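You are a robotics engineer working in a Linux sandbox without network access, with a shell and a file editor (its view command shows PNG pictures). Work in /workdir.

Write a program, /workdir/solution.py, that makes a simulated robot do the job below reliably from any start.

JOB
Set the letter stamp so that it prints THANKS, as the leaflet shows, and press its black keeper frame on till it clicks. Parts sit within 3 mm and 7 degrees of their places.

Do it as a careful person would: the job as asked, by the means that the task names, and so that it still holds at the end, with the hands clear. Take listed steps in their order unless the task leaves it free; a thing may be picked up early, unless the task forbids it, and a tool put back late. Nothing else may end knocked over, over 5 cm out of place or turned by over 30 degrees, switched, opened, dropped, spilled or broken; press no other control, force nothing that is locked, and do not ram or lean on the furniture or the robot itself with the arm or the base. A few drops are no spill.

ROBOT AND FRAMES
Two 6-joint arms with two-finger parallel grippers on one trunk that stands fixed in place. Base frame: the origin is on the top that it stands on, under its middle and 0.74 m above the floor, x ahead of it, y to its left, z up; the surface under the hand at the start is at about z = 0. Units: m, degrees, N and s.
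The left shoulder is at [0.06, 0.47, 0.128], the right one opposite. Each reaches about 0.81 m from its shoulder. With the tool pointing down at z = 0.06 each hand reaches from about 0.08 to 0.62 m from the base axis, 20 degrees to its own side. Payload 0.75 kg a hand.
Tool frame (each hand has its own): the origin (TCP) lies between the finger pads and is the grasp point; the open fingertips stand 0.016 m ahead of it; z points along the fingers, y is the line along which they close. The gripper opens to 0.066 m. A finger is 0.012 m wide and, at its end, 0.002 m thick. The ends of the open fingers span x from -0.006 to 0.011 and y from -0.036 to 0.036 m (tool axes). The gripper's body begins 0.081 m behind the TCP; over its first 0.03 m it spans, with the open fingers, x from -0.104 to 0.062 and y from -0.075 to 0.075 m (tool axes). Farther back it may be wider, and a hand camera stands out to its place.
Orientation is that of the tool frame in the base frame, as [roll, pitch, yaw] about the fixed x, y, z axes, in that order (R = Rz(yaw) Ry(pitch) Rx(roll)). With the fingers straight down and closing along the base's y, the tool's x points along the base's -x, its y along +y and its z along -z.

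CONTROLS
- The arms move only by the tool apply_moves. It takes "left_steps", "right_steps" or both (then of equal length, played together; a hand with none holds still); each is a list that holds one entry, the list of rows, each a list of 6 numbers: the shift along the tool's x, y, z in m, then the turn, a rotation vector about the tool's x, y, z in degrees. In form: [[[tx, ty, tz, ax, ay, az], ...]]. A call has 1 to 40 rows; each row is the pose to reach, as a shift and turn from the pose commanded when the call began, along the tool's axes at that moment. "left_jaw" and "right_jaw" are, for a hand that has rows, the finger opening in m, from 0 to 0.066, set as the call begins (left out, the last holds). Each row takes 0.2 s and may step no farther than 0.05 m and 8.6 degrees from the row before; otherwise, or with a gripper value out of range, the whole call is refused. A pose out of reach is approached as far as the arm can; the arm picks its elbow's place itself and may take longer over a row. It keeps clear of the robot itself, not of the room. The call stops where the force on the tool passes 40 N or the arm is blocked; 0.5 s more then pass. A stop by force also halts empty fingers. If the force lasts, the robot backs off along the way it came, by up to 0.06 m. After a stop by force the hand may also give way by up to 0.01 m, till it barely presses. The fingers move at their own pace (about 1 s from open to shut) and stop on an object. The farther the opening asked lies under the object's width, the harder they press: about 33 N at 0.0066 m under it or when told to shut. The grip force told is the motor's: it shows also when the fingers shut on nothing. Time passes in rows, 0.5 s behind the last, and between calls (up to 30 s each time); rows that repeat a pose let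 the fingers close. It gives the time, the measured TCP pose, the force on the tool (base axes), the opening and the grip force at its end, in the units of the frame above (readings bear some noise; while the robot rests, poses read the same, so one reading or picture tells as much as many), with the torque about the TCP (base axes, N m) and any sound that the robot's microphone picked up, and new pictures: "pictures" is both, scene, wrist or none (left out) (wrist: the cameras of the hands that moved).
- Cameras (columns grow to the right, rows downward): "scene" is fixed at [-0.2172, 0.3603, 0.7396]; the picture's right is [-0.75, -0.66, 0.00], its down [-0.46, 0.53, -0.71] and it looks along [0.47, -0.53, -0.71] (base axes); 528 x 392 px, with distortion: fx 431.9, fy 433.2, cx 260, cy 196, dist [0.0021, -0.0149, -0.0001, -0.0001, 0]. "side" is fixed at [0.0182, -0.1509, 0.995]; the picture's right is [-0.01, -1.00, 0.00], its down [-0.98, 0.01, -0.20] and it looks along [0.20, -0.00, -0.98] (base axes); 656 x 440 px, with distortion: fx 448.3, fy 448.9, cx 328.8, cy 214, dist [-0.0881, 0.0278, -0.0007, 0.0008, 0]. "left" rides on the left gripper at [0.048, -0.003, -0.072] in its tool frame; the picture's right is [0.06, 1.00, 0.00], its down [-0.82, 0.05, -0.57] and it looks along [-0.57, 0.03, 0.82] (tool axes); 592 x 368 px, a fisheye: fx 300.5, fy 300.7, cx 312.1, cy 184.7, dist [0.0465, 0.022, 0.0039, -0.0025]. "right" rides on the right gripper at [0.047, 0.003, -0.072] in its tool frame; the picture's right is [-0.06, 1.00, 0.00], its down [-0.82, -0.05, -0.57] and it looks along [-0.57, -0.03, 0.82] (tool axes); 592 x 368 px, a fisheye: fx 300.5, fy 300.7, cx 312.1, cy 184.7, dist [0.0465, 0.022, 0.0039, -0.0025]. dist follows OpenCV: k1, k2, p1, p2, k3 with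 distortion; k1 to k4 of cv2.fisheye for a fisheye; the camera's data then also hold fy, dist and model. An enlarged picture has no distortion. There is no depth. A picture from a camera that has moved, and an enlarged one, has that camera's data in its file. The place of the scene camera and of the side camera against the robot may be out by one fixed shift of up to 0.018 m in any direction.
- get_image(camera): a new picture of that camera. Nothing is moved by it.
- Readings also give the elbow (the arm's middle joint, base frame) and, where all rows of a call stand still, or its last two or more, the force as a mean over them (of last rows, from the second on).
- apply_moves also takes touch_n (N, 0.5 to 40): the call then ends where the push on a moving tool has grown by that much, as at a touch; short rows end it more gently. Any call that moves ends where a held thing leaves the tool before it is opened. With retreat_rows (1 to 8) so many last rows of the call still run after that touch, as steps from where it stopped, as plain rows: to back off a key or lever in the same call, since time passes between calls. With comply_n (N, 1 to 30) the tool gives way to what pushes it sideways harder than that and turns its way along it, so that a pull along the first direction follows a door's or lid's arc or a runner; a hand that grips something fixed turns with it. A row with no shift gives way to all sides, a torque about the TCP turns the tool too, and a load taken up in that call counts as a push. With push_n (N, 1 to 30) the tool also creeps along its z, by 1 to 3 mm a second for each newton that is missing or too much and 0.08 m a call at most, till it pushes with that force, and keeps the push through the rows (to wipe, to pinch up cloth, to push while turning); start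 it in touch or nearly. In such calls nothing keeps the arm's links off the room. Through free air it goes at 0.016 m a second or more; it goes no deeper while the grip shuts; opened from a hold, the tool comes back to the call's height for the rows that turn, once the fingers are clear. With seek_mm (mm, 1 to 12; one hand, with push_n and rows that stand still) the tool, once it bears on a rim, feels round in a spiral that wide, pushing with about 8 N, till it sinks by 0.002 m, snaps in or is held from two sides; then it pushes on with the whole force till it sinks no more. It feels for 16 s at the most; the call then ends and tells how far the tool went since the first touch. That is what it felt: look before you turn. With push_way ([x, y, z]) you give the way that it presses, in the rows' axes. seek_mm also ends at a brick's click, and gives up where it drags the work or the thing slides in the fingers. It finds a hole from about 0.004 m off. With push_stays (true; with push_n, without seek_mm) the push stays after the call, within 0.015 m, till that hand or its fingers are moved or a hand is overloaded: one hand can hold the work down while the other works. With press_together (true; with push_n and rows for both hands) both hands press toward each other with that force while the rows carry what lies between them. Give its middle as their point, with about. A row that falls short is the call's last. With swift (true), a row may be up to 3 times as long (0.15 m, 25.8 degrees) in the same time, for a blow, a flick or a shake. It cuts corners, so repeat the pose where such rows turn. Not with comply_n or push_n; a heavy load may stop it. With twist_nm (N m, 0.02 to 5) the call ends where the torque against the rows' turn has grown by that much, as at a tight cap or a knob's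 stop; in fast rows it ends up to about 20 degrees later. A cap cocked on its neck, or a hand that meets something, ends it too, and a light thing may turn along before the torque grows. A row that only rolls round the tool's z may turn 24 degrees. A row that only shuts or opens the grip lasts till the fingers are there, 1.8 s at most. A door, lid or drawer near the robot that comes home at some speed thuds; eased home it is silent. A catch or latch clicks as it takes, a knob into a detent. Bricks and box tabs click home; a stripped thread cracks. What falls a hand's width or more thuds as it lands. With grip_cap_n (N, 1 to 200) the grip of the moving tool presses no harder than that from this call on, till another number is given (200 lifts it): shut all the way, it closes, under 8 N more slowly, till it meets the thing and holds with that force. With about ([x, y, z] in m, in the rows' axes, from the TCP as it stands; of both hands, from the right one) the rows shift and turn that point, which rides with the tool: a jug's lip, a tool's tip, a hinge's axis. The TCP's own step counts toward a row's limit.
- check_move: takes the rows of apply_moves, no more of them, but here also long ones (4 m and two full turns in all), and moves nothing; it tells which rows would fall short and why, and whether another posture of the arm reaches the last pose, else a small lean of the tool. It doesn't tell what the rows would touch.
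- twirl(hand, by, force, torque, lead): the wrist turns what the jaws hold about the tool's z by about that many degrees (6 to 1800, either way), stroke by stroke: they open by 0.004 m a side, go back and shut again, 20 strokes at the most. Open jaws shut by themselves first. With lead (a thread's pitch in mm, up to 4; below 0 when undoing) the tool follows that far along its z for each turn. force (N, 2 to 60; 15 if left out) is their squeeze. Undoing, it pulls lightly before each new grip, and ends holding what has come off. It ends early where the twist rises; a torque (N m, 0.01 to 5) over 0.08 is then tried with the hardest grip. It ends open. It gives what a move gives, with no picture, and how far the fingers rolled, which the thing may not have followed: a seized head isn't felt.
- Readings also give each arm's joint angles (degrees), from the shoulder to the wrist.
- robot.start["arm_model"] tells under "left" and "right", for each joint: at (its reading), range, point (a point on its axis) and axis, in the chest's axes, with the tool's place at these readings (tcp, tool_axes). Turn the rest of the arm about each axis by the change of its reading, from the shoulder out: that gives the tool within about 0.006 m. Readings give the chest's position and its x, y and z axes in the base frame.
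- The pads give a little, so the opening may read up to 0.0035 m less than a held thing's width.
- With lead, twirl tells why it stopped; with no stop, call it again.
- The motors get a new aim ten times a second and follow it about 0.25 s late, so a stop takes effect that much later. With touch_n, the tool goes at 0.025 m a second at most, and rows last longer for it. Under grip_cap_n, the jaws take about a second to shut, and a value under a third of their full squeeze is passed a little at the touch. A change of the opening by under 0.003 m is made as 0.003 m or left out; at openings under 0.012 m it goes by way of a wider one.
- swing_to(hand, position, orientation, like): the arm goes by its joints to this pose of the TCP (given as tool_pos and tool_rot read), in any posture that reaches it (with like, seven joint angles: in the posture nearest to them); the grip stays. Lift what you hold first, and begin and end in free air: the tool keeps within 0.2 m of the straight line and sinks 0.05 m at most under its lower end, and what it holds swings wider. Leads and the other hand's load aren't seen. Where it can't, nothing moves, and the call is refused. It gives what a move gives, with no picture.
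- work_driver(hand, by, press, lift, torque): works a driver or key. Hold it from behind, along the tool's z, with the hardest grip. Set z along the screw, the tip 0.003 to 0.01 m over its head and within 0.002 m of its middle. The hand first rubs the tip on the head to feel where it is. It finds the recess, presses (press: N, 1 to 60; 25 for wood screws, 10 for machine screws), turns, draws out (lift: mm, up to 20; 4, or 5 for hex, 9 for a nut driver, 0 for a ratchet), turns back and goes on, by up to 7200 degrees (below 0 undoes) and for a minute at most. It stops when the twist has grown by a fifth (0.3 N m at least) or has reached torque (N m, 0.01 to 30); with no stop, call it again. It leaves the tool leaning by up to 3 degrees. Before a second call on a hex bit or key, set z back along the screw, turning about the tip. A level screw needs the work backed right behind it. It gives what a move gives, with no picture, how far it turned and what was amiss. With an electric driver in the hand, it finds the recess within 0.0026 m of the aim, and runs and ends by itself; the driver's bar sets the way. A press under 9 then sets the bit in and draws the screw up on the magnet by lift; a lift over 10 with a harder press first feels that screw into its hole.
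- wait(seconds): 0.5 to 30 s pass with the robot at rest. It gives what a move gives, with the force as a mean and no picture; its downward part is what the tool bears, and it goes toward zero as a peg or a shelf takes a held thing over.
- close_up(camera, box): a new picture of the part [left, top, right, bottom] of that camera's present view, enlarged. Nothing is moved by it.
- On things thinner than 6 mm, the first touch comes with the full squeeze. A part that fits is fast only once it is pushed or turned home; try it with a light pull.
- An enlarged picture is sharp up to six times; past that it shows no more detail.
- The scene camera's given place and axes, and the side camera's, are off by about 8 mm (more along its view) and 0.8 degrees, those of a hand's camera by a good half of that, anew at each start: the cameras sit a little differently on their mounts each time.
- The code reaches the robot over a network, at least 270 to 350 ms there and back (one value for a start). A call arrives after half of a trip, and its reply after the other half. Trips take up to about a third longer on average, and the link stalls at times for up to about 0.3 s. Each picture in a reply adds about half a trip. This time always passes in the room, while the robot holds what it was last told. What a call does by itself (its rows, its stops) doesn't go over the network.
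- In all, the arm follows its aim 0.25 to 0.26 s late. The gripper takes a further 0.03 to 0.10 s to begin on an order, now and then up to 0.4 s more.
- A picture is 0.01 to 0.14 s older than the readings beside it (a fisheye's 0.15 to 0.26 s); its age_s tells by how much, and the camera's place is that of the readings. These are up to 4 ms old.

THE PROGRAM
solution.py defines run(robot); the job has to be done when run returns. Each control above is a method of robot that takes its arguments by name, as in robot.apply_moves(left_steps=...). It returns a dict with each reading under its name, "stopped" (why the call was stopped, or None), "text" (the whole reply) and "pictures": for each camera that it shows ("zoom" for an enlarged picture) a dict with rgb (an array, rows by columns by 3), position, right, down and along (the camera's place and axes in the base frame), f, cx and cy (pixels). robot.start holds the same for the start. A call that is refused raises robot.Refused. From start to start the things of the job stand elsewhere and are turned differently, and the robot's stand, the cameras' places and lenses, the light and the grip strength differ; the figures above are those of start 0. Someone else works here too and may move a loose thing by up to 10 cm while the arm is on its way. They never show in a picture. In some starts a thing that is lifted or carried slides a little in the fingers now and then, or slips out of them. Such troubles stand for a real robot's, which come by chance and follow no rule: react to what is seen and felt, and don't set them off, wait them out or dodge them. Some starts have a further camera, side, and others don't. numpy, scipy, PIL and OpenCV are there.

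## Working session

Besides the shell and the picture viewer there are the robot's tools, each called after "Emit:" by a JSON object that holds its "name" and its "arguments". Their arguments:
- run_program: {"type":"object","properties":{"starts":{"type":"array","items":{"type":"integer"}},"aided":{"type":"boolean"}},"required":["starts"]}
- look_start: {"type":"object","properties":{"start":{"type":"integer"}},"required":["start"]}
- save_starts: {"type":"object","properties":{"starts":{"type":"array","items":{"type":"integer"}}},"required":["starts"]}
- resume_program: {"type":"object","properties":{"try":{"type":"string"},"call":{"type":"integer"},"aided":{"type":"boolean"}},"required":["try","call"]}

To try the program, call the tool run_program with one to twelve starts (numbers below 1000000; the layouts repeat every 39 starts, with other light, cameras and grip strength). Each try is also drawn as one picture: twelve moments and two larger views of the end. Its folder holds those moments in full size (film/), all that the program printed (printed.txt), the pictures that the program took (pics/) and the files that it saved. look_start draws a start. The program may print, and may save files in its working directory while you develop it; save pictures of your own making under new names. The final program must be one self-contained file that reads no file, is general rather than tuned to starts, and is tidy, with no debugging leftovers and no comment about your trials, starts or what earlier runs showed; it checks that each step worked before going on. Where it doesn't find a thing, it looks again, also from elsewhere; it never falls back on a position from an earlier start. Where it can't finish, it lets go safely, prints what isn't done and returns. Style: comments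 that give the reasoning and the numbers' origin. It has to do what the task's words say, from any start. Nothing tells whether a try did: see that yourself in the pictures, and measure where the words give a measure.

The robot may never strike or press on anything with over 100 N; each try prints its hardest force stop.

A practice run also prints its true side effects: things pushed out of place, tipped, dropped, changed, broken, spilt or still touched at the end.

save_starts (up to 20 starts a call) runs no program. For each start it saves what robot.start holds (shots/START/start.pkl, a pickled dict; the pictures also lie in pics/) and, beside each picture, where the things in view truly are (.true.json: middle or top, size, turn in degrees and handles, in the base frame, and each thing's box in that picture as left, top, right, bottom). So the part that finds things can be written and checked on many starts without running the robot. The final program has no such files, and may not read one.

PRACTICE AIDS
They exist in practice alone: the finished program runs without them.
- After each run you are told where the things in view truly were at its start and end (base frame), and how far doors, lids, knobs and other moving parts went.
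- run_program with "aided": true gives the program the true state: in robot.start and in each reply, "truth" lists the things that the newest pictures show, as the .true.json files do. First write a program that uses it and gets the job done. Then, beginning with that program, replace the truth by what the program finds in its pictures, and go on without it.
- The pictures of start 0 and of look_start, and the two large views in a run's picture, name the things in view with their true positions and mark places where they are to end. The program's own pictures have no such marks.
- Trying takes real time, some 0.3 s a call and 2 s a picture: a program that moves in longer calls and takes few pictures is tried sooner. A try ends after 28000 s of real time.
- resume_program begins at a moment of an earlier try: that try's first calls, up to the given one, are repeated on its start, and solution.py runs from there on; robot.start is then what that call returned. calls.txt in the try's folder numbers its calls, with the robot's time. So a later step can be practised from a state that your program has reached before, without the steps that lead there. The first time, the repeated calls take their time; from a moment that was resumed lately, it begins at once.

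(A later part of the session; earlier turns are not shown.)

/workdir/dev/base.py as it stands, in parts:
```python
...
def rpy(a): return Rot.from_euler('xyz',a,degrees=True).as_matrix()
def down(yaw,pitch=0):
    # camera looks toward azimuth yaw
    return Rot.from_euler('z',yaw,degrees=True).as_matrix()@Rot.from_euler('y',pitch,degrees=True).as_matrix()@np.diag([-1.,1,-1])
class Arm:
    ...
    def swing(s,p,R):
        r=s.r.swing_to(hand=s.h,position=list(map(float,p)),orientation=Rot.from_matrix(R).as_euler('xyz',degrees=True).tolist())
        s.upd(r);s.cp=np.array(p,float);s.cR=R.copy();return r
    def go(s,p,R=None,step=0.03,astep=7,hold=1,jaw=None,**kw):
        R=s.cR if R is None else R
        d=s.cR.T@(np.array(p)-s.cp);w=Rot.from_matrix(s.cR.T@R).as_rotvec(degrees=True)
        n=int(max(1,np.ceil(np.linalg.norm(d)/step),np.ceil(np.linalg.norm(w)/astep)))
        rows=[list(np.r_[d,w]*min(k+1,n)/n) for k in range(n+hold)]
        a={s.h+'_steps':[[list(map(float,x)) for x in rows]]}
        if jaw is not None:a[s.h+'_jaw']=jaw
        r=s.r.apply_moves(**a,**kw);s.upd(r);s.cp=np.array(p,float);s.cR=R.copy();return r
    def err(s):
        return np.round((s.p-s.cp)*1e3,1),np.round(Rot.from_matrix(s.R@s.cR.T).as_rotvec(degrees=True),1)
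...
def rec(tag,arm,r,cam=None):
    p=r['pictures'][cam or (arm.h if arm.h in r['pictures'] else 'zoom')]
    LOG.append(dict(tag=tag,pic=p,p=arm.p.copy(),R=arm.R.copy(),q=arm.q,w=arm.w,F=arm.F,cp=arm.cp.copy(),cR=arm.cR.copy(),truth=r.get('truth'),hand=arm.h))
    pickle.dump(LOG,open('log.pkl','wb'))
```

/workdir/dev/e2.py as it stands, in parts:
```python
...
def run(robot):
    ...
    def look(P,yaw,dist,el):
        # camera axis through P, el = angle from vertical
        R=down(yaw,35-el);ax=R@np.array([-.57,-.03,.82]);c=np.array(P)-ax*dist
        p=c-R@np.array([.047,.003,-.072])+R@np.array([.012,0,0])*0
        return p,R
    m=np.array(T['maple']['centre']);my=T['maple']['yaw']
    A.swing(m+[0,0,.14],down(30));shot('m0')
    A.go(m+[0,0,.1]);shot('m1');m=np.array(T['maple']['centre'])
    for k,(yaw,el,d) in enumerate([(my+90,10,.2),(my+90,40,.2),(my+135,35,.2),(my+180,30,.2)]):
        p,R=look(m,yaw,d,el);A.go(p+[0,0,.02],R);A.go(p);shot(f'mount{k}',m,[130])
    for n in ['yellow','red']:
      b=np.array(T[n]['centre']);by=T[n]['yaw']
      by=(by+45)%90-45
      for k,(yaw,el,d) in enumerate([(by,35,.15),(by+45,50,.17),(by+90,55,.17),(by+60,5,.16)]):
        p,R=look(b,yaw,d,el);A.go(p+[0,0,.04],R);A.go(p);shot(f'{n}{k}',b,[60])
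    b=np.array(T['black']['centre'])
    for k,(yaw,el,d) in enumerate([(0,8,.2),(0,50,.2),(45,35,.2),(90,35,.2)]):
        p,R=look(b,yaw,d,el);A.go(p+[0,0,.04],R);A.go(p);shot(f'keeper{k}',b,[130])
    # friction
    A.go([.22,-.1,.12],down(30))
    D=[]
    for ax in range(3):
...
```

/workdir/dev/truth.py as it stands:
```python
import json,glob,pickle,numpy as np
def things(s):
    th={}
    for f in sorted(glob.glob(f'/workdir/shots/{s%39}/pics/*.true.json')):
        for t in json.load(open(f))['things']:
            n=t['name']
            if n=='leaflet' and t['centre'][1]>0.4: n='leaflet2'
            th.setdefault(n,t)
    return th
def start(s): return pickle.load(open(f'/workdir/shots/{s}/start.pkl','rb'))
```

Emit:
{"name": "run_program", "arguments": {"starts": [4], "aided": true}}

```text
start 4: the program crashed; ended at 62 s after 52 calls; force stops 1, the hardest at 40 N; side effects: none; picture: runs/005_start4/film.png
truly, at the start (base frame, m): maple stamp mount middle [0.174, -0.173, 0.016], turned -89.0 degrees; red letter block middle [0.158, 0.207, 0.015], turned 64.0 degrees; orange letter block middle [0.428, -0.233, 0.015], turned -34.0 degrees; yellow letter block middle [0.414, 0.093, 0.015], turned -171.0 degrees; green letter block middle [0.427, 0.013, 0.015], turned -90.0 degrees; blue letter block middle [0.169, 0.033, 0.015], turned 51.0 degrees; purple letter block middle [0.095, 0.077, 0.015], turned -116.0 degrees; black keeper frame middle [0.36, -0.06, 0.015], turned -90.0 degrees; pink letter block middle [0.303, 0.14, 0.015], turned -90.0 degrees; teal letter block middle [0.303, -0.2, 0.015], turned -90.0 degrees; leaflet middle [0.598, -0.138, 0.133], turned -89.0 degrees; white ball finial middle [0.245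, 0.322, 0.011], turned -90.0 degrees; treats chalkboard middle [0.375, 0.37, 0.072], turned -90.0 degrees; white ball finial middle [0.245, 0.38, 0.011], turned -90.0 degrees
truly, at the end (base frame, m): maple stamp mount middle [0.185, -0.161, 0.016], turned -83.0 degrees; red letter block middle [0.158, 0.207, 0.015], turned 64.0 degrees; orange letter block middle [0.428, -0.233, 0.015], turned -34.0 degrees; yellow letter block middle [0.414, 0.093, 0.015], turned -171.0 degrees; green letter block middle [0.427, 0.013, 0.015], turned -90.0 degrees; blue letter block middle [0.169, 0.033, 0.015], turned 51.0 degrees; purple letter block middle [0.095, 0.077, 0.015], turned -116.0 degrees; black keeper frame middle [0.348, -0.068, 0.015], turned -88.0 degrees; teal letter block middle [0.303, -0.2, 0.015], turned -90.0 degrees; pink letter block middle [0.303, 0.14, 0.015], turned -90.0 degrees; leaflet middle [0.598, -0.138, 0.133], turned -89.0 degrees; treats chalkboard middle [0.375, 0.37, 0.072], turned -90.0 degrees; white ball finial middle [0.245, 0.322, 0.011], turned -90.0 degrees; white ball finial middle [0.245, 0.38, 0.011], turned -90.0 degrees
Traceback (most recent call last):
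  File "solution.py", line 60, in run
    p,R=look(b,yaw,d,el);A.go(p+[0,0,.04],R);A.go(p);shot(f'{n}{k}',b,[60])
                                                     ~~~~^^^^^^^^^^^^^^^^^^
  File "solution.py", line 45, in shot
    rec(tag+'z',A,robot.close_up(camera='right',box=[int(x) for x in b]))
                  ~~~~~~~~~~~~~~^^^^^^^^^^^^^^^^^^^^^^^^^^^^^^^^^^^^^^^^
Refused: 438 is not a number from 0 to 368
```

```bash
cd /workdir/runs/005_start4; sed -n 18,60p calls.txt | cut -c1-200; python3 -c "
import pickle,numpy as np
for l in pickle.load(open('log.pkl','rb')):
    if l['tag'][-1]!='z': print(l['tag'],l['p'],l['cp'].round(3),l['q'])
"
```

```text
18 21.4 s apply_moves
19 21.7 s get_image
20 22.2 s close_up
21 24.9 s apply_moves
22 26.3 s apply_moves
23 26.7 s get_image
24 27.2 s close_up
25 29.7 s apply_moves
26 31.2 s apply_moves
27 31.6 s get_image
28 32.1 s close_up
29 34.7 s apply_moves
30 36.1 s apply_moves
31 36.4 s get_image
32 37.0 s close_up
33 38.6 s apply_moves
34 40.1 s apply_moves
35 40.5 s get_image
36 40.9 s close_up
37 45.3 s apply_moves
38 46.8 s apply_moves
39 47.1 s get_image
40 47.6 s close_up
41 49.6 s apply_moves
42 51.1 s apply_moves
43 51.4 s get_image
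44 51.9 s close_up
45 54.5 s apply_moves
46 55.8 s apply_moves
47 56.2 s get_image
48 56.6 s close_up
49 59.7 s apply_moves
50 61.1 s apply_moves
51 61.4 s get_image
m0 [ 0.1745 -0.1736  0.1543] [ 0.174 -0.173  0.156] [68.8, -5.7, 0.0, 110.8, 0.1, 75.3, 38.9]
m1 [ 0.1744 -0.1737  0.1147] [ 0.174 -0.173  0.116] [68.9, -3.2, 0.0, 116.1, 0.0, 67.5, 39.0]
mount0 [ 0.1514 -0.1706  0.1258] [ 0.152 -0.17   0.128] [59.9, 2.7, 0.0, 110.4, 21.2, 81.3, 53.0]
mount1 [ 0.0997 -0.1725  0.1008] [ 0.099 -0.171  0.102] [85.6, -5.6, 0.0, 121.8, -5.3, 63.8, 87.0]
mount2 [ 0.125  -0.2203  0.107 ] [ 0.125 -0.219  0.108] [75.5, -13.7, 0.0, 128.7, 0.0, 65.2, 29.3]
mount3 [ 0.1707 -0.2316  0.113 ] [ 0.172 -0.232  0.113] [66.6, -10.3, 0.0, 124.3, -2.2, 70.7, -23.5]
yellow0 [ 0.2811 -0.0532  0.0652] [0.376 0.088 0.066] [62.2, 29.2, 0.0, 79.5, -0.2, 74.3, 16.4]
yellow1 [ 0.3101 -0.094   0.0681] [0.374 0.041 0.067] [52.8, 18.1, 0.0, 97.9, 9.9, 55.3, -42.3]
yellow2 [ 0.3603 -0.079   0.0597] [0.423 0.024 0.061] [45.0, 33.3, 0.0, 75.6, 19.5, 74.9, -95.4]
yellow3 [ 0.3414 -0.0556  0.0481] [0.409 0.086 0.088] [53.6, 36.4, 0.0, 70.6, 5.6, 76.7, -73.0]
red0 [ 0.0647 -0.2052  0.0728] [0.124 0.225 0.066] [66.0, -16.0, 0.0, 146.3, 45.7, 46.2, 3.8]
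red1 [ 0.0489 -0.2218  0.0359] [0.095 0.188 0.067] [68.7, -14.6, 0.0, 156.5, 62.5, 34.6, -36.9]
red2 [ 0.1034 -0.2375  0.0268] [0.125 0.145 0.061] [39.4, 0.6, 0.0, 154.2, 67.4, 55.6, -114.1]
red3 [ 0.1096 -0.1867  0.0749] [0.15  0.204 0.088] [63.2, 14.1, 0.0, 112.0, 24.7, 86.9, -28.0]
```

```bash
cd /workdir; cat >> dev/base.py <<'E'
SH={'left':np.array([.06,.47,.128]),'right':np.array([.06,-.47,.128])}
def Rz(a):c,s=np.cos(a),np.sin(a);return np.array([[c,-s,0],[s,c,0],[0,0,1.]])
def Ry(a):c,s=np.cos(a),np.sin(a);return np.array([[c,0,s],[0,1.,0],[-s,0,c]])
def fk(h,q):
    A=Rz(q[0]);e=A@Ry(q[1])@[.05955,0,.3];B=A@Ry(q[1]+q[2]);R=B@Rz(q[3])@Ry(q[4])@Rz(q[5])
    return SH[h]+e+B[:,2]*.3+R[:,2]*.2,R
def ik(h,p,R):
    w=np.asarray(p)-R[:,2]*.2-SH[h];q0=np.arctan2(w[1],w[0]);r=np.hypot(w[0],w[1]);d=np.linalg.norm(w)
    a=np.hypot(.05955,.3);b=np.arctan2(.05955,.3);c=(d*d-a*a-.09)/(2*a*.3)
    if abs(c)>1:return None
    e=np.arccos(c);q1=np.arctan2(r,w[2])-np.arctan2(.3*np.sin(e),a+.3*np.cos(e))-b;q2=e+b
    M=(Rz(q0)@Ry(q1+q2)).T@R
    return np.array([q0,q1,q2,np.arctan2(M[1,2],M[0,2]),np.arccos(M[2,2]),np.arctan2(M[2,1],-M[2,0])])
E
cat > dev/t.py <<'E'
from base import *
from truth import *
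for s in (0,2,5,26):
    st=start(s)
    for h in ('left','right'):
        print(np.degrees(ik(h,st[h+'_tool_pos'],rpy(st[h+'_tool_rot']))).round(2),st['arm_model'][h]['at'])
E
cd dev; python3 t.py; cd ..; python3 - <<'E'
s=open('dev/e2.py').read()
s=s.replace("['yellow','red']","['orange','teal','blue']").replace("for k,(yaw,el,d) in enumerate([(my+90,10,.2),(my+90,40,.2),(my+135,35,.2),(my+180,30,.2)]):","for k,(yaw,el,d) in enumerate([]):")
s=s.replace("        return p,R\n","        q=ik('right',p+[0,0,.04],R);assert q is not None and abs(q[5])<3,(P,yaw)\n        return p,R\n")
s=s.replace("            b=[max","            u=np.clip(u,[h/2,h/2],[592-h/2,368-h/2])\n            b=[max")
s=s.replace("      for k,(yaw,el,d) in enumerate([(by,35","      A.go(A.cp+[0,0,.04])\n      for k,(yaw,el,d) in enumerate([(by,35")
open('dev/e2.py','w').write(s)
E
cat dev/base.py dev/e2.py > solution.py
```

```text
[-6.4590e+01  4.9540e+01  1.3600e+01 -2.0000e-02  1.1821e+02 -6.4090e+01] [64.57, 48.43, 0.0, 15.87, 0.09, 117.02, 64.05]
[ 5.330e+00 -8.000e-01  8.262e+01 -1.000e-02  9.918e+01  5.330e+00] [5.31, -0.74, 0.0, 82.61, 0.03, 99.21, 5.2]
[-0.13 -3.79 99.45  0.1  85.43  0.16] [0.08, -3.73, 0.0, 99.42, -0.09, 85.49, -0.29]
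[ 3.5820e+01 -1.3770e+01  8.7050e+01 -2.0000e-02  1.0772e+02  3.5710e+01] [35.8, -13.81, 0.0, 87.16, -0.01, 107.71, 35.64]
[-6.3680e+01  3.6780e+01  3.7780e+01  6.0000e-02  1.0686e+02 -6.3050e+01] [63.67, 36.8, 0.0, 37.8, 0.03, 106.86, 63.1]
[ 1.190e+01 -5.510e+00  9.132e+01 -5.000e-02  9.543e+01  1.179e+01] [11.98, -5.44, 0.0, 91.26, -0.09, 95.46, 11.83]
[-4.8990e+01 -2.7000e-01  7.4050e+01 -1.0000e-02  1.0742e+02 -4.8790e+01] [49.01, -0.39, 0.0, 74.27, 0.04, 107.33, 48.82]
[6.209e+01 3.050e+01 3.779e+01 5.000e-02 1.131e+02 6.171e+01] [62.06, 30.42, 0.0, 37.98, 0.12, 112.98, 61.6]
```

Emit:
{"name": "run_program", "arguments": {"starts": [4], "aided": true}}

```text
start 4: the program ran to its end; ended at 293 s after 264 calls; force stops 0; side effects: none; picture: runs/006_start4/film.png
truly, at the start (base frame, m): maple stamp mount middle [0.174, -0.173, 0.016], turned -89.0 degrees; red letter block middle [0.158, 0.207, 0.015], turned 64.0 degrees; orange letter block middle [0.428, -0.233, 0.015], turned -34.0 degrees; yellow letter block middle [0.414, 0.093, 0.015], turned -171.0 degrees; green letter block middle [0.427, 0.013, 0.015], turned -90.0 degrees; blue letter block middle [0.169, 0.033, 0.015], turned 51.0 degrees; purple letter block middle [0.095, 0.077, 0.015], turned -116.0 degrees; black keeper frame middle [0.36, -0.06, 0.015], turned -90.0 degrees; pink letter block middle [0.303, 0.14, 0.015], turned -90.0 degrees; teal letter block middle [0.303, -0.2, 0.015], turned -90.0 degrees; leaflet middle [0.598, -0.138, 0.133], turned -89.0 degrees; white ball finial middle [0.245, 0.322, 0.011], turned -90.0 degrees; treats chalkboard middle [0.375, 0.37, 0.072], turned -90.0 degrees; white ball finial middle [0.245, 0.38, 0.011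], turned -90.0 degrees
truly, at the end (base frame, m): maple stamp mount middle [0.174, -0.173, 0.016], turned -89.0 degrees; red letter block middle [0.158, 0.207, 0.015], turned 64.0 degrees; orange letter block middle [0.428, -0.233, 0.015], turned -34.0 degrees; yellow letter block middle [0.414, 0.093, 0.015], turned -171.0 degrees; green letter block middle [0.427, 0.013, 0.015], turned -90.0 degrees; blue letter block middle [0.168, 0.032, 0.015], turned 51.0 degrees; purple letter block middle [0.095, 0.077, 0.015], turned -116.0 degrees; black keeper frame middle [0.36, -0.06, 0.015], turned -90.0 degrees; pink letter block middle [0.303, 0.14, 0.015], turned -90.0 degrees; teal letter block middle [0.303, -0.2, 0.015], turned -90.0 degrees; leaflet middle [0.598, -0.138, 0.133], turned -89.0 degrees; white ball finial middle [0.245, 0.322, 0.011], turned -90.0 degrees; treats chalkboard middle [0.375, 0.37, 0.072], turned -90.0 degrees; white ball finial middle [0.245, 0.38, 0.011], turned -90.0 degrees
```

```bash
cd /workdir; cat > dev/lm.py <<'E'
import pickle,sys,cv2,numpy as np
def tile(ims,cols,out,w=None):
    if w: ims=[cv2.resize(i,(w,int(i.shape[0]*w/i.shape[1])),interpolation=cv2.INTER_AREA) for i in ims]
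    h=max(i.shape[0] for i in ims);w=max(i.shape[1] for i in ims);rows=(len(ims)+cols-1)//cols
    M=np.zeros((rows*h,cols*w,3),np.uint8)
    for k,i in enumerate(ims):M[k//cols*h:k//cols*h+i.shape[0],k%cols*w:k%cols*w+i.shape[1]]=i
    cv2.imwrite(out,M[:,:,::-1])
def lab(im,t):
    im=np.ascontiguousarray(im).copy();cv2.putText(im,str(t),(5,20),0,.7,(255,255,0),2);return im
E
cd dev; python3 - <<'E'
from lm import *
L=pickle.load(open('../runs/006_start4/log.pkl','rb'))
tile([lab(l['pic']['rgb'],f"{i} {l['tag']}") for i,l in enumerate(L) if l['tag'][-1]=='z'],4,'m1.png',420)
import numpy as np
from base import *
D=pickle.load(open('../runs/006_start4/fric.pkl','rb'))
import sys
np.set_printoptions(linewidth=200,suppress=True,precision=2)
qc=np.degrees([ik('right',d[0],d[1]) for d in D]);qr=np.degrees([ik('right',d[2],d[3]) for d in D])
im=np.full((900,1500,3),255,np.uint8)
for j in range(6):
    for arr,col in((qc,(255,0,0)),(qr,(0,0,255))):
        y=(arr[:,j]-qc[:,j].mean())*-18+75+150*j
        pts=np.c_[np.arange(len(y))*7.5+10,y].astype(np.int32);cv2.polylines(im,[pts],False,col,1)
        for p in pts:cv2.circle(im,tuple(map(int,p)),2,col,-1)
cv2.imwrite('m2.png',im)
print(np.percentile(qr-qc,[2,10,50,90,98],axis=0))
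E
```

```text
[[18.14  6.03  3.23  2.21 -8.98 -0.64]
 [18.25  6.23  3.56  2.4  -8.81 -0.4 ]
 [18.48  6.86  4.21  2.52 -8.56 -0.15]
 [18.88  7.63  4.79  2.61 -8.3   0.44]
 [18.95  7.81  5.12  2.79 -8.14  0.58]]
```

View /workdir/dev/m1.png

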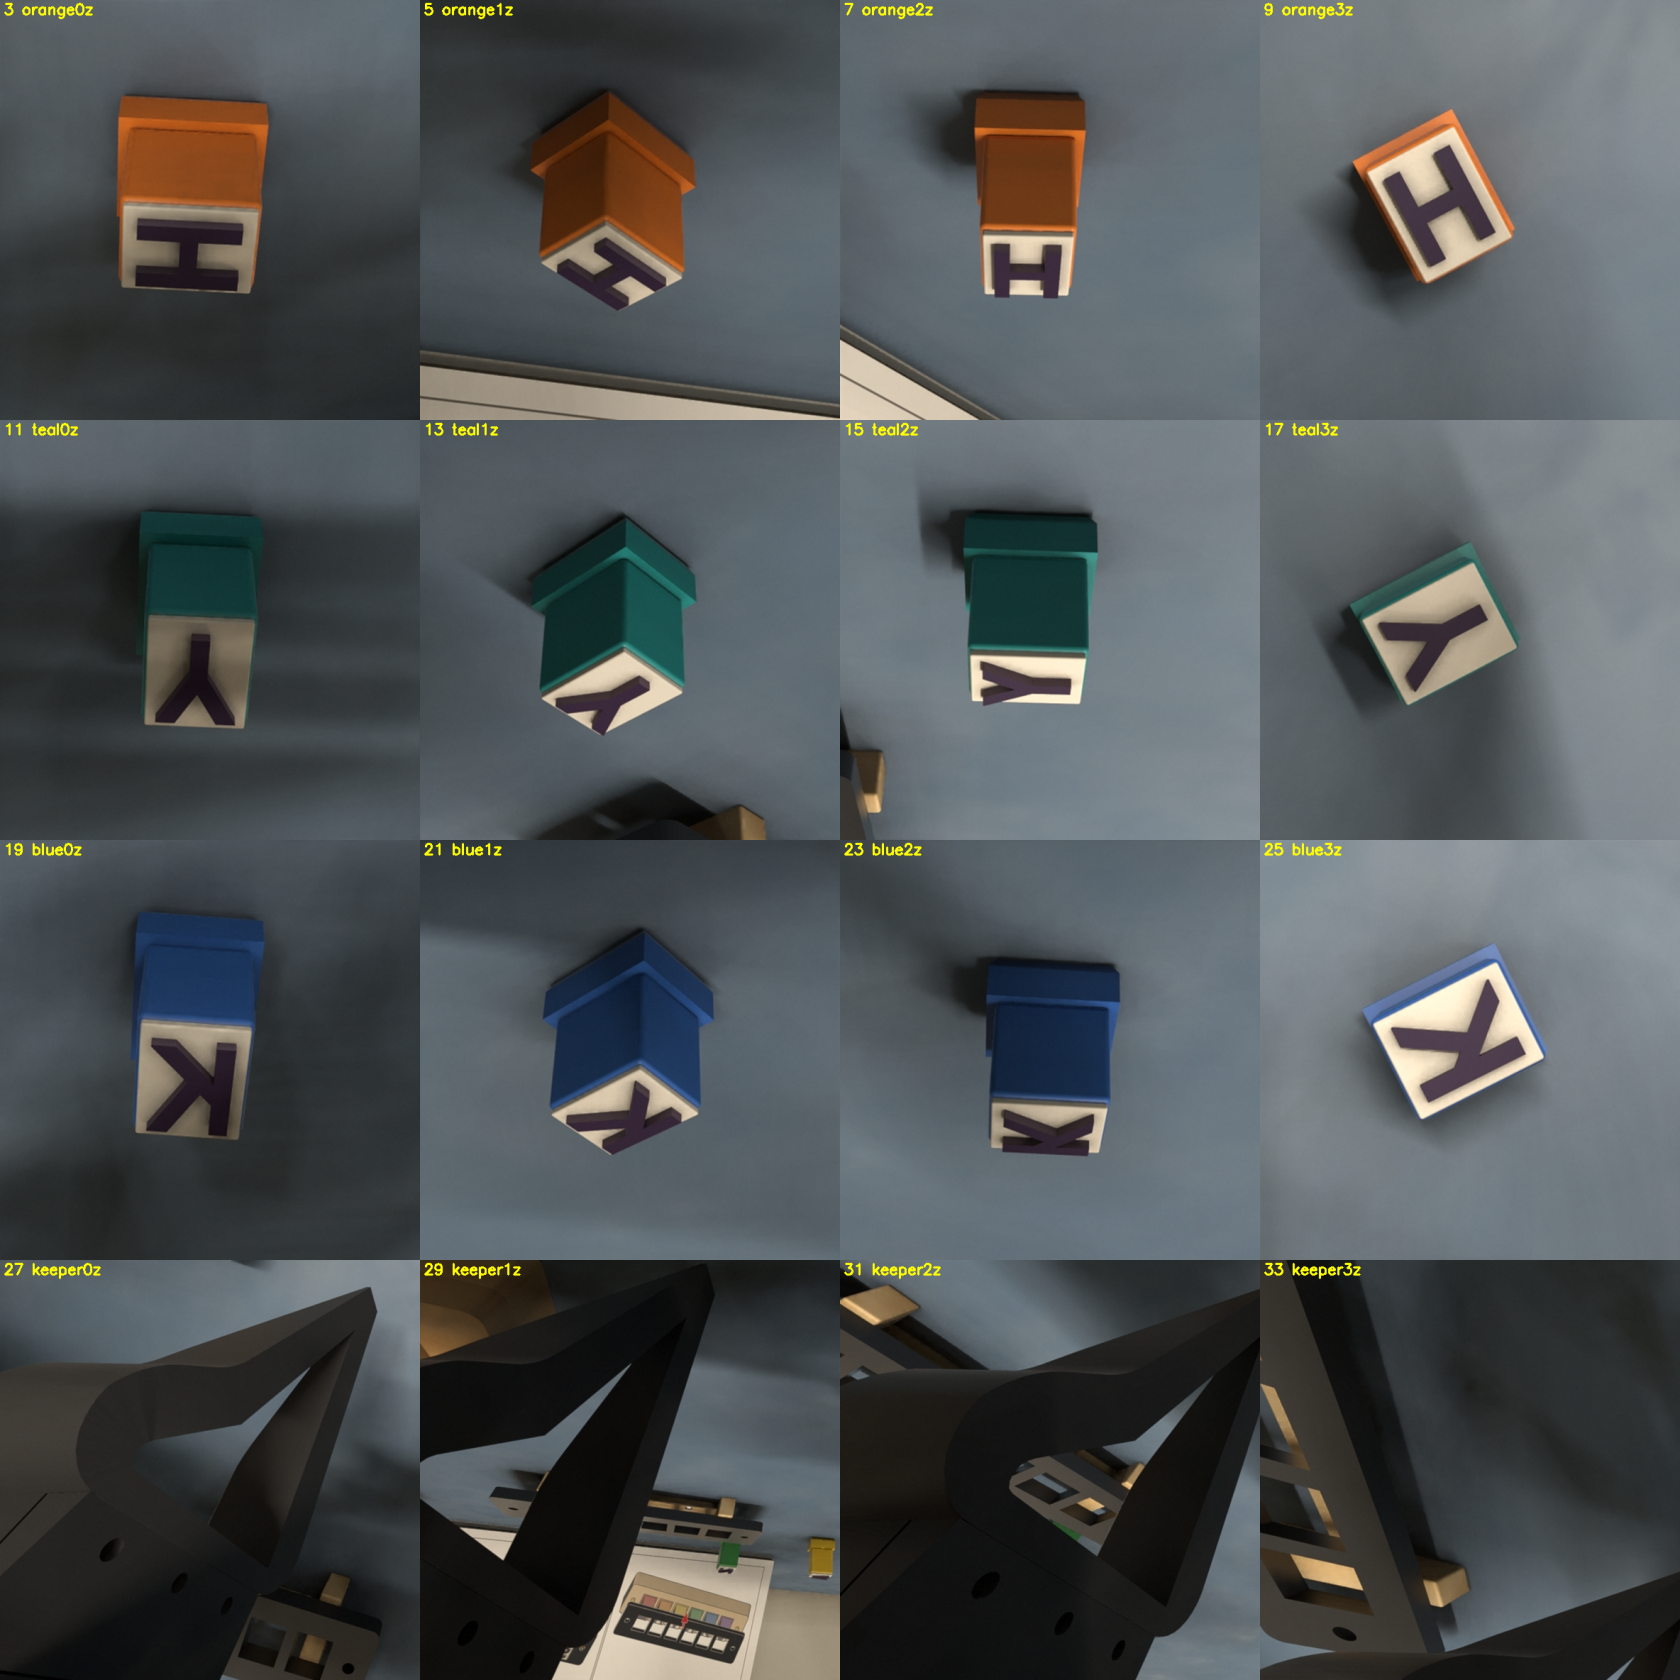

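View /workdir/dev/m2.png

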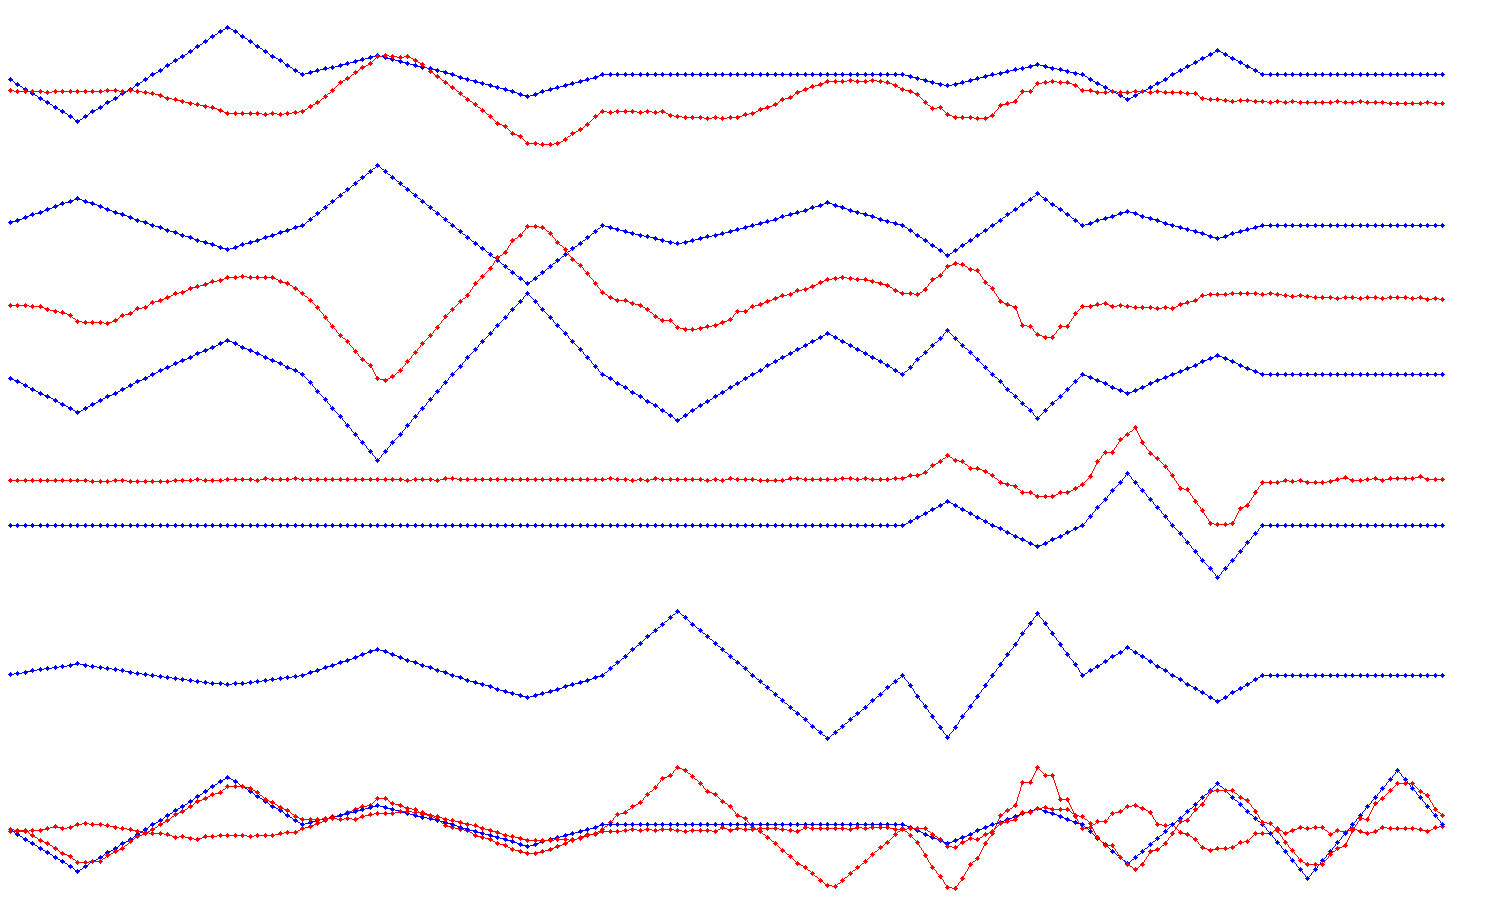

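```bash
cd /workdir; cat >> dev/base.py <<'E'
class Proxy:
    def __init__(s,r):s._r=r;s.start=r.start;s.Refused=r.Refused;s.calls=[]
    def __getattr__(s,n):
        def f(**kw):
            r=getattr(s._r,n)(**kw)
            ex={k:v for k,v in r.items() if k not in('text','pictures','truth') and not k.startswith(('left_','right_','chest','clock','right joints allow','left joints allow')) and v is not None}
            if ex and n!='close_up':print('   ',len(s.calls)+1,n,ex)
            s.calls.append((n,kw,{k:v for k,v in r.items() if k not in('pictures','truth')}))
            return r
        return f
    def dump(s):pickle.dump(s.calls,open('calls.pkl','wb'))
E
cat > dev/e3.py <<'E'
def run(robot):
    robot=Proxy(robot)
    try: main(robot)
    finally: robot.dump()
def main(robot):
    A=Arm(robot,'right')
    def look(P,yaw,dist,el):
        R=down(yaw,35-el);ax=R@np.array([-.57,-.03,.82]);c=np.array(P)-ax*dist
        p=c-R@np.array([.047,.003,-.072])
        q=ik('right',p+[0,0,.04],R);assert q is not None and abs(q[5])<3,(P,yaw)
        return p,R
    b=np.array([.36,-.06,.015])
    A.swing([.3,-.15,.15],down(0))
    for k,(yaw,el,d) in enumerate([(0,8,.2),(0,50,.2),(45,35,.2),(90,35,.2),(90,10,.2)]):
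        p,R=look(b,yaw,d,el);A.go(p+[0,0,.04],R);A.go(p);print(A.err())
        rec('k',A,robot.get_image(camera='right'));rec('kz',A,robot.close_up(camera='right',box=[182,40,442,300]))
    A.go([.3,-.15,.15],down(0))
    # what the pole does to moves
    for yaw in (0,45,90,135,180,-135,-90,-45):
        out=[]
        for p in ([.17,0,.06],[.14,0,.06],[.11,0,.06],[.08,0,.06]):
            A.swing([.25,-.05,.15],down(yaw)) if p[0]==.17 and yaw!=-135 else None
            if yaw==-135: break
            d=A.cR.T@(np.array(p)-A.cp)
            r=robot.check_move(right_steps=[[[*map(float,d),0,0,0]]]);print(yaw,p,r['text'][:300].replace('\n',' | '))
    A.swing([.25,-.05,.15],down(0))
    A.go([.25,.2,.15]);print(A.last['text'],A.err())
    A.go([.25,.1,.15]);print(A.p)
    D=[]
    for c in ([.22,-.1,.1],[.25,.05,.1],[.2,-.3,.1]):
      A.swing(c,down(30))
      for ax in range(3):
        c=A.cp.copy()
        for v in list(range(3,22,3))+list(range(18,-22,-3))+list(range(-18,1,3)):
            p=c.copy();p[ax]+=v*1e-3;A.go(p,hold=0);D.append((A.cp.copy(),A.cR.copy(),A.p.copy(),A.R.copy(),A.q,A.F.copy()))
    pickle.dump(D,open('fric.pkl','wb'))
E
cat dev/base.py dev/e3.py > solution.py
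```

```text
(no output)
```

Emit:
{"name": "run_program", "arguments": {"starts": [6]}}

```text
start 6: the program ran to its end; ended at 334 s after 315 calls; force stops 0; side effects: none; picture: runs/007_start6/film.png
truly, at the start (base frame, m): maple stamp mount middle [0.151, -0.054, 0.016], turned -70.0 degrees; red letter block middle [0.282, -0.262, 0.015], turned -112.0 degrees; orange letter block middle [0.22, -0.339, 0.015], turned -10.0 degrees; yellow letter block middle [0.274, -0.144, 0.015], turned 35.0 degrees; green letter block middle [0.233, -0.071, 0.015], turned 62.0 degrees; blue letter block middle [0.21, -0.231, 0.015], turned 6.0 degrees; purple letter block middle [0.235, -0.005, 0.015], turned -85.0 degrees; black keeper frame middle [0.36, -0.06, 0.015], turned -90.0 degrees; treats chalkboard middle [0.375, 0.37, 0.072], turned -90.0 degrees; terrazzo sign foot middle [0.28, 0.54, 0.016], turned -90.0 degrees; leaflet middle [0.594, 0.63, 0.133], turned -90.0 degrees; white ball finial middle [0.245, 0.38, 0.011], turned -90.0 degrees; teal letter block middle [0.303, -0.2, 0.015], turned -90.0 degrees; grooved post middle [0.317, 0.725, 0.08], turned 0.0 degrees; white ball finial middle [0.245, 0.322, 0.011], turned -90.0 degrees; grooved post middle [0.253, 0.725, 0.08], turned 0.0 degrees
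truly, at the end (base frame, m): maple stamp mount middle [0.151, -0.054, 0.016], turned -70.0 degrees; red letter block middle [0.282, -0.262, 0.015], turned -112.0 degrees; orange letter block middle [0.158, -0.262, 0.015], turned -10.0 degrees; yellow letter block middle [0.274, -0.144, 0.015], turned 35.0 degrees; green letter block middle [0.233, -0.071, 0.015], turned 62.0 degrees; blue letter block middle [0.21, -0.231, 0.015], turned 6.0 degrees; purple letter block middle [0.235, -0.005, 0.015], turned -85.0 degrees; black keeper frame middle [0.36, -0.06, 0.015], turned -90.0 degrees; teal letter block middle [0.303, -0.2, 0.015], turned -90.0 degrees; treats chalkboard middle [0.375, 0.37, 0.072], turned -90.0 degrees; terrazzo sign foot middle [0.28, 0.54, 0.016], turned -90.0 degrees; leaflet middle [0.594, 0.63, 0.133], turned -90.0 degrees; white ball finial middle [0.245, 0.38, 0.011], turned -90.0 degrees; grooved post middle [0.317, 0.725, 0.08], turned 0.0 degrees; white ball finial middle [0.245, 0.322, 0.011], turned -90.0 degrees; grooved post middle [0.253, 0.725, 0.08], turned 0.0 degrees
 base, trunk or arm so far': '48 N', 'stops so far': 1}
    290 apply_moves {'hardest press of base, trunk or arm so far': '48 N', 'stops so far': 1}
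    291 apply_moves {'hardest press of base, trunk or arm so far': '48 N', 'stops so far': 1}
    292 apply_moves {'hardest press of base, trunk or arm so far': '48 N', 'stops so far': 1}
    293 apply_moves {'hardest press of base, trunk or arm so far': '48 N', 'stops so far': 1}
    294 apply_moves {'hardest press of base, trunk or arm so far': '48 N', 'stops so far': 1}
    295 apply_moves {'hardest press of base, trunk or arm so far': '48 N', 'stops so far': 1}
    296 apply_moves {'hardest press of base, trunk or arm so far': '48 N', 'stops so far': 1}
    297 apply_moves {'hardest press of base, trunk or arm so far': '48 N', 'stops so far': 1}
    298 apply_moves {'hardest press of base, trunk or arm so far': '48 N', 'stops so far': 1}
    299 apply_moves {'hardest press of base, trunk or arm so far': '48 N', 'stops so far': 1}
    300 apply_moves {'hardest press of base, trunk or arm so far': '48 N', 'stops so far': 1}
    301 apply_moves {'hardest press of base, trunk or arm so far': '48 N', 'stops so far': 1}
    302 apply_moves {'hardest press of base, trunk or arm so far': '48 N', 'stops so far': 1}
    303 apply_moves {'hardest press of base, trunk or arm so far': '48 N', 'stops so far': 1}
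    304 apply_moves {'hardest press of base, trunk or arm so far': '48 N', 'stops so far': 1}
    305 apply_moves {'hardest press of base, trunk or arm so far': '48 N', 'stops so far': 1}
    306 apply_moves {'hardest press of base, trunk or arm so far': '48 N', 'stops so far': 1}
    307 apply_moves {'hardest press of base, trunk or arm so far': '48 N', 'stops so far': 1}
    308 apply_moves {'hardest press of base, trunk or arm so far': '48 N', 'stops so far': 1}
    309 apply_moves {'hardest press of base, trunk or arm so far': '48 N', 'stops so far': 1}
    310 apply_moves {'hardest press of base, trunk or arm so far': '48 N', 'stops so far': 1}
    311 apply_moves {'hardest press of base, trunk or arm so far': '48 N', 'stops so far': 1}
    312 apply_moves {'hardest press of base, trunk or arm so far': '48 N', 'stops so far': 1}
    313 apply_moves {'hardest press of base, trunk or arm so far': '48 N', 'stops so far': 1}
    314 apply_moves {'hardest press of base, trunk or arm so far': '48 N', 'stops so far': 1}
    315 apply_moves {'hardest press of base, trunk or arm so far': '48 N', 'stops so far': 1}
```

```bash
cd /workdir/runs/007_start6; grep -v "48 N', 'stops so far': 1}$" printed.txt | grep -v "^left_\|^chest" | cut -c1-330 | head -90; grep "48 N" printed.txt | head -3
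```

```text
(array([ -1.9,   1.2, -14.9]), array([-1.6,  1.2,  0.1]))
    4 get_image {'taken': ''}
(array([ 1.3, -0.9, -4.6]), array([-0.6,  0.3,  0.2]))
    8 get_image {'taken': ''}
(array([-3. ,  0.7, -4.1]), array([-0.5,  0.4, -0.1]))
    12 get_image {'taken': ''}
(array([-2.5,  1.4, -2. ]), array([-0.4,  0.3,  0.2]))
    16 get_image {'taken': ''}
(array([  1.8,  -2.3, -16.1]), array([-1.5,  1.1, -0.1]))
    20 get_image {'taken': ''}
    24 check_move {'every row is in reach': ''}
0 [0.17, 0, 0.06] every row is in reach
    25 check_move {'every row is in reach': ''}
0 [0.14, 0, 0.06] every row is in reach
    26 check_move {'every row is in reach': ''}
0 [0.11, 0, 0.06] every row is in reach
    27 check_move {'every row is in reach': ''}
0 [0.08, 0, 0.06] every row is in reach
    29 check_move {'every row is in reach': ''}
45 [0.17, 0, 0.06] every row is in reach
    30 check_move {'every row is in reach': ''}
45 [0.14, 0, 0.06] every row is in reach
    31 check_move {'every row is in reach': ''}
45 [0.11, 0, 0.06] every row is in reach
    32 check_move {'right hand would fall short': "row 1 (row 1: the arm would meet the robot's body; short by 0.003 m and 0.0 degrees; no clear posture reaches the last pose from here; it does with the tool turned by [0.0, 15.0, 0.0] degrees about the base axes)"}
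45 [0.08, 0, 0.06] right hand would fall short: row 1 (row 1: the arm would meet the robot's body; short by 0.003 m and 0.0 degrees; no clear posture reaches the last pose from here; it does with the tool turned by [0.0, 15.0, 0.0] degrees about the base axes)
    34 check_move {'every row is in reach': ''}
90 [0.17, 0, 0.06] every row is in reach
    35 check_move {'every row is in reach': ''}
90 [0.14, 0, 0.06] every row is in reach
    36 check_move {'every row is in reach': ''}
90 [0.11, 0, 0.06] every row is in reach
    37 check_move {'right hand would fall short': "row 1 (row 1: the arm would meet the robot's body; short by 0.011 m and 0.0 degrees; no clear posture reaches the last pose from here; it does with the tool turned by [0.0, 15.0, 0.0] degrees about the base axes)"}
90 [0.08, 0, 0.06] right hand would fall short: row 1 (row 1: the arm would meet the robot's body; short by 0.011 m and 0.0 degrees; no clear posture reaches the last pose from here; it does with the tool turned by [0.0, 15.0, 0.0] degrees about the base axes)
    39 check_move {'every row is in reach': ''}
135 [0.17, 0, 0.06] every row is in reach
    40 check_move {'every row is in reach': ''}
135 [0.14, 0, 0.06] every row is in reach
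    41 check_move {'every row is in reach': ''}
135 [0.11, 0, 0.06] every row is in reach
    42 check_move {'every row is in reach': ''}
135 [0.08, 0, 0.06] every row is in reach
    44 check_move {'every row is in reach': ''}
180 [0.17, 0, 0.06] every row is in reach
    45 check_move {'every row is in reach': ''}
180 [0.14, 0, 0.06] every row is in reach
    46 check_move {'every row is in reach': ''}
180 [0.11, 0, 0.06] every row is in reach
    47 check_move {'right hand would fall short': "row 1 (row 1: the arm would meet the robot's body; short by 0.029 m and 0.0 degrees; no clear posture reaches the last pose from here; it does with the tool turned by [-11.0, 11.0, 0.0] degrees about the base axes)"}
180 [0.08, 0, 0.06] right hand would fall short: row 1 (row 1: the arm would meet the robot's body; short by 0.029 m and 0.0 degrees; no clear posture reaches the last pose from here; it does with the tool turned by [-11.0, 11.0, 0.0] degrees about the base axes)
    49 check_move {'every row is in reach': ''}
-90 [0.17, 0, 0.06] every row is in reach
    50 check_move {'every row is in reach': ''}
-90 [0.14, 0, 0.06] every row is in reach
    51 check_move {'every row is in reach': ''}
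-90 [0.11, 0, 0.06] every row is in reach
    52 check_move {'right hand would fall short': 'row 1 (row 1: joint 6 at its end (1 is at the shoulder); short by 0.013 m and 1.0 degrees; no clear posture reaches the last pose from here; it does with the tool turned by [0.0, 15.0, 0.0] degrees about the base axes)'}
-90 [0.08, 0, 0.06] right hand would fall short: row 1 (row 1: joint 6 at its end (1 is at the shoulder); short by 0.013 m and 1.0 degrees; no clear posture reaches the last pose from here; it does with the tool turned by [0.0, 15.0, 0.0] degrees about the base axes)
    54 check_move {'every row is in reach': ''}
-45 [0.17, 0, 0.06] every row is in reach
    55 check_move {'every row is in reach': ''}
-45 [0.14, 0, 0.06] every row is in reach
    56 check_move {'every row is in reach': ''}
-45 [0.11, 0, 0.06] every row is in reach
    57 check_move {'right hand would fall short': "row 1 (row 1: the arm would meet the robot's body; short by 0.003 m and 0.0 degrees; no clear posture reaches the last pose from here; it does with the tool turned by [-11.0, 11.0, 0.0] degrees about the base axes)"}
-45 [0.08, 0, 0.06] right hand would fall short: row 1 (row 1: the arm would meet the robot's body; short by 0.003 m and 0.0 degrees; no clear posture reaches the last pose from here; it does with the tool turned by [-11.0, 11.0, 0.0] degrees about the base axes)
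    59 apply_moves {'right hand out of reach, approached as far as the arm can': 'row 5 (row 5: the arm is stretched; short by 0.026 m and 0.0 degrees)'}
clock: 56.8
right_tool_pos: [0.2529, 0.06, 0.1435]
right_tool_rot: [-179.5, -0.3, -180.0]
right_ft_force: [-0.1, -4.1, 1.5]
right_torque: [0.09, -0.09, 0.17]
right_width: 0.066
right_grip_force: 0.0
right_joint angles: [69.9, 56.4, 0.0, 14.3, 0.2, 109.8, 69.9]
right_elbow: [0.1569, -0.2039, 0.244]
right hand out of reach, approached as far as the arm can: row 5 (row 5: the arm is stretched; short by 0.026 m and 0.0 degrees)
right joints allow a turn about the tool's z of: [100.0, -240.0]
[ 0.2472 -0.037   0.1344]
    249 apply_moves {'the right upper arm leant on something, up to 9 N': ''}
    250 apply_moves {'the right upper arm leant on something, up to 21 N': ''}
    251 apply_moves {'the right upper arm leant on something, up to 33 N': '', 'hardest press of base, trunk or arm so far': '33 N'}
    252 apply_moves {'stopped': 'stopped in row 1 (right hand): the arm was blocked (upper arm on something outside); the commanded pose is now the measured one', 'the right upper arm leant on something, up to 48 N': '', 'hardest press of base, trunk or arm so far': '48 N', 'stops so far': 1, 'stopped in row 1 (right hand)': 'th
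    252 apply_moves {'stopped': 'stopped in row 1 (right hand): the arm was blocked (upper arm on something outside); the commanded pose is now the measured one', 'the right upper arm leant on something, up to 48 N': '', 'hardest press of base, trunk or arm so far': '48 N', 'stops so far': 1, 'stopped in row 1 (right hand)': 'the arm was blocked (upper arm on something outside); the commanded pose is now the measured one'}
    253 apply_moves {'the right upper arm leant on something, up to 10 N': '', 'hardest press of base, trunk or arm so far': '48 N', 'stops so far': 1}
    254 apply_moves {'hardest press of base, trunk or arm so far': '48 N', 'stops so far': 1}
```

```bash
cd /workdir/dev; python3 - <<'E'
from lm import *
from base import *
np.set_printoptions(linewidth=200,suppress=True,precision=2)
C=pickle.load(open('../runs/007_start6/calls.pkl','rb'))
for i in list(range(228,258,2)):
    r=C[i][2];print(i+1,C[i][0],r['right_tool_pos'],r['right_joint angles'],r['right_elbow'],r['right_ft_force'])
L=pickle.load(open('../runs/007_start6/log.pkl','rb'))
tile([lab(l['pic']['rgb'],f"{i} {l['tag']}") for i,l in enumerate(L) if l['tag'][-1]=='z'],3,'m1.png',592)
D=pickle.load(open('../runs/007_start6/fric.pkl','rb'))[:168]
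qc=np.degrees([ik('right',d[0],d[1]) for d in D]);qr=np.degrees([ik('right',d[2],d[3]) for d in D])
im=np.full((900,1300,3),255,np.uint8)
for j in range(6):
    cv2.line(im,(0,75+150*j),(1300,75+150*j),(200,200,200))
    m=np.r_[[qc[:84,j].mean()]*84,[qc[84:,j].mean()]*84]
    for arr,col,sc in((qc[:,j]-m,(255,0,0),12),(qr[:,j]-qc[:,j],(0,0,255),50)):
        y=arr*-sc+75+150*j
        pts=np.c_[np.arange(len(y))*7.5+10,y].astype(np.int32);cv2.polylines(im,[pts],False,col,1)
        for p in pts:cv2.circle(im,tuple(map(int,p)),2,col,-1)
cv2.imwrite('m2.png',im)
for a in (slice(0,84),slice(84,168)):print(np.percentile((qr-qc)[a],[2,10,50,90,98],axis=0))
E
ls ../runs/007_start6/film
```

```text
229 apply_moves [0.25, 0.045, 0.0816] [69.8, 45.9, 0.0, 46.5, -0.1, 89.8, 39.9] [0.1491, -0.2292, 0.2939] [-4.5, -13.4, -3.6]
231 swing_to [0.1986, -0.2991, 0.0972] [51.1, -19.8, 0.0, 136.2, -0.1, 64.5, 21.2] [0.0311, -0.5051, 0.4299] [3.0, 7.3, 0.8]
233 apply_moves [0.2027, -0.3025, 0.0971] [49.7, -19.8, 0.0, 136.2, -0.1, 64.4, 19.9] [0.0301, -0.5051, 0.43] [-3.1, -1.1, 1.3]
235 apply_moves [0.2065, -0.3041, 0.0953] [48.7, -19.1, 0.0, 136.1, -0.1, 64.2, 18.7] [0.0319, -0.5021, 0.4309] [-6.3, -3.9, -2.4]
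237 apply_moves [0.2123, -0.3037, 0.0955] [47.7, -18.2, 0.0, 135.3, -0.1, 64.2, 17.8] [0.0348, -0.4978, 0.432] [-6.3, -4.8, -2.0]
239 apply_moves [0.2154, -0.3034, 0.0955] [47.1, -17.8, 0.0, 134.9, -0.1, 64.1, 17.1] [0.036, -0.4961, 0.432] [-0.5, -0.4, -1.9]
241 apply_moves [0.2128, -0.3018, 0.097] [47.9, -18.4, 0.0, 135.1, -0.1, 64.1, 18.1] [0.0349, -0.498, 0.4318] [6.2, 4.3, -0.1]
243 apply_moves [0.2075, -0.3016, 0.0975] [48.9, -19.1, 0.0, 135.6, -0.1, 64.3, 19.0] [0.0319, -0.5021, 0.4309] [5.7, 3.7, 0.1]
245 apply_moves [0.2016, -0.3019, 0.0967] [50.0, -19.9, 0.0, 136.4, -0.1, 64.2, 20.2] [0.0311, -0.505, 0.43] [6.4, 4.0, -0.1]
247 apply_moves [0.1953, -0.3016, 0.0976] [51.3, -20.7, 0.0, 136.9, -0.1, 64.6, 21.5] [0.0279, -0.5089, 0.4299] [6.8, 5.3, 1.3]
249 apply_moves [0.1892, -0.3015, 0.0972] [52.7, -21.5, 0.0, 137.6, -0.1, 64.7, 22.9] [0.0269, -0.5129, 0.4292] [7.5, 5.0, -0.2]
251 apply_moves [0.1866, -0.3051, 0.0943] [52.6, -21.5, 0.0, 138.3, -0.1, 64.9, 24.2] [0.0269, -0.5129, 0.4292] [15.7, 8.9, -5.0]
253 apply_moves [0.1848, -0.3081, 0.0911] [52.5, -21.5, 0.0, 138.9, -0.2, 64.7, 25.0] [0.0269, -0.5129, 0.4292] [-5.2, -3.1, -2.9]
255 apply_moves [0.1902, -0.309, 0.0909] [51.2, -20.8, 0.0, 138.4, -0.2, 64.6, 23.7] [0.0281, -0.5099, 0.4299] [-5.9, -4.1, -2.0]
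257 apply_moves [0.1968, -0.309, 0.0906] [49.9, -19.9, 0.0, 137.8, -0.3, 64.4, 22.3] [0.03, -0.5051, 0.4301] [-6.2, -3.9, -2.0]
[[-0.39  0.25 -0.31 -0.17 -0.22 -0.18]
 [-0.32  0.31 -0.19 -0.15 -0.11 -0.11]
 [-0.13  1.    0.37 -0.1   0.07  0.03]
 [ 0.48  1.67  1.09 -0.03  0.32  0.64]
 [ 0.57  1.82  1.2  -0.01  0.4   0.75]]
[[-0.36  0.46 -0.44 -0.17 -0.23 -0.28]
 [-0.33  0.58 -0.26 -0.16 -0.16 -0.18]
 [-0.14  0.87  0.46 -0.12  0.16 -0.04]
 [ 0.45  2.44  1.21 -0.08  0.35  0.54]
 [ 0.47  2.58  1.41 -0.07  0.44  0.59]]
00_0s.png
01_20s.png
02_40s.png
03_66s.png
04_87s.png
05_103s.png
06_129s.png
07_153s.png
08_189s.png
09_235s.png
10_276s.png
11_334s.png
```

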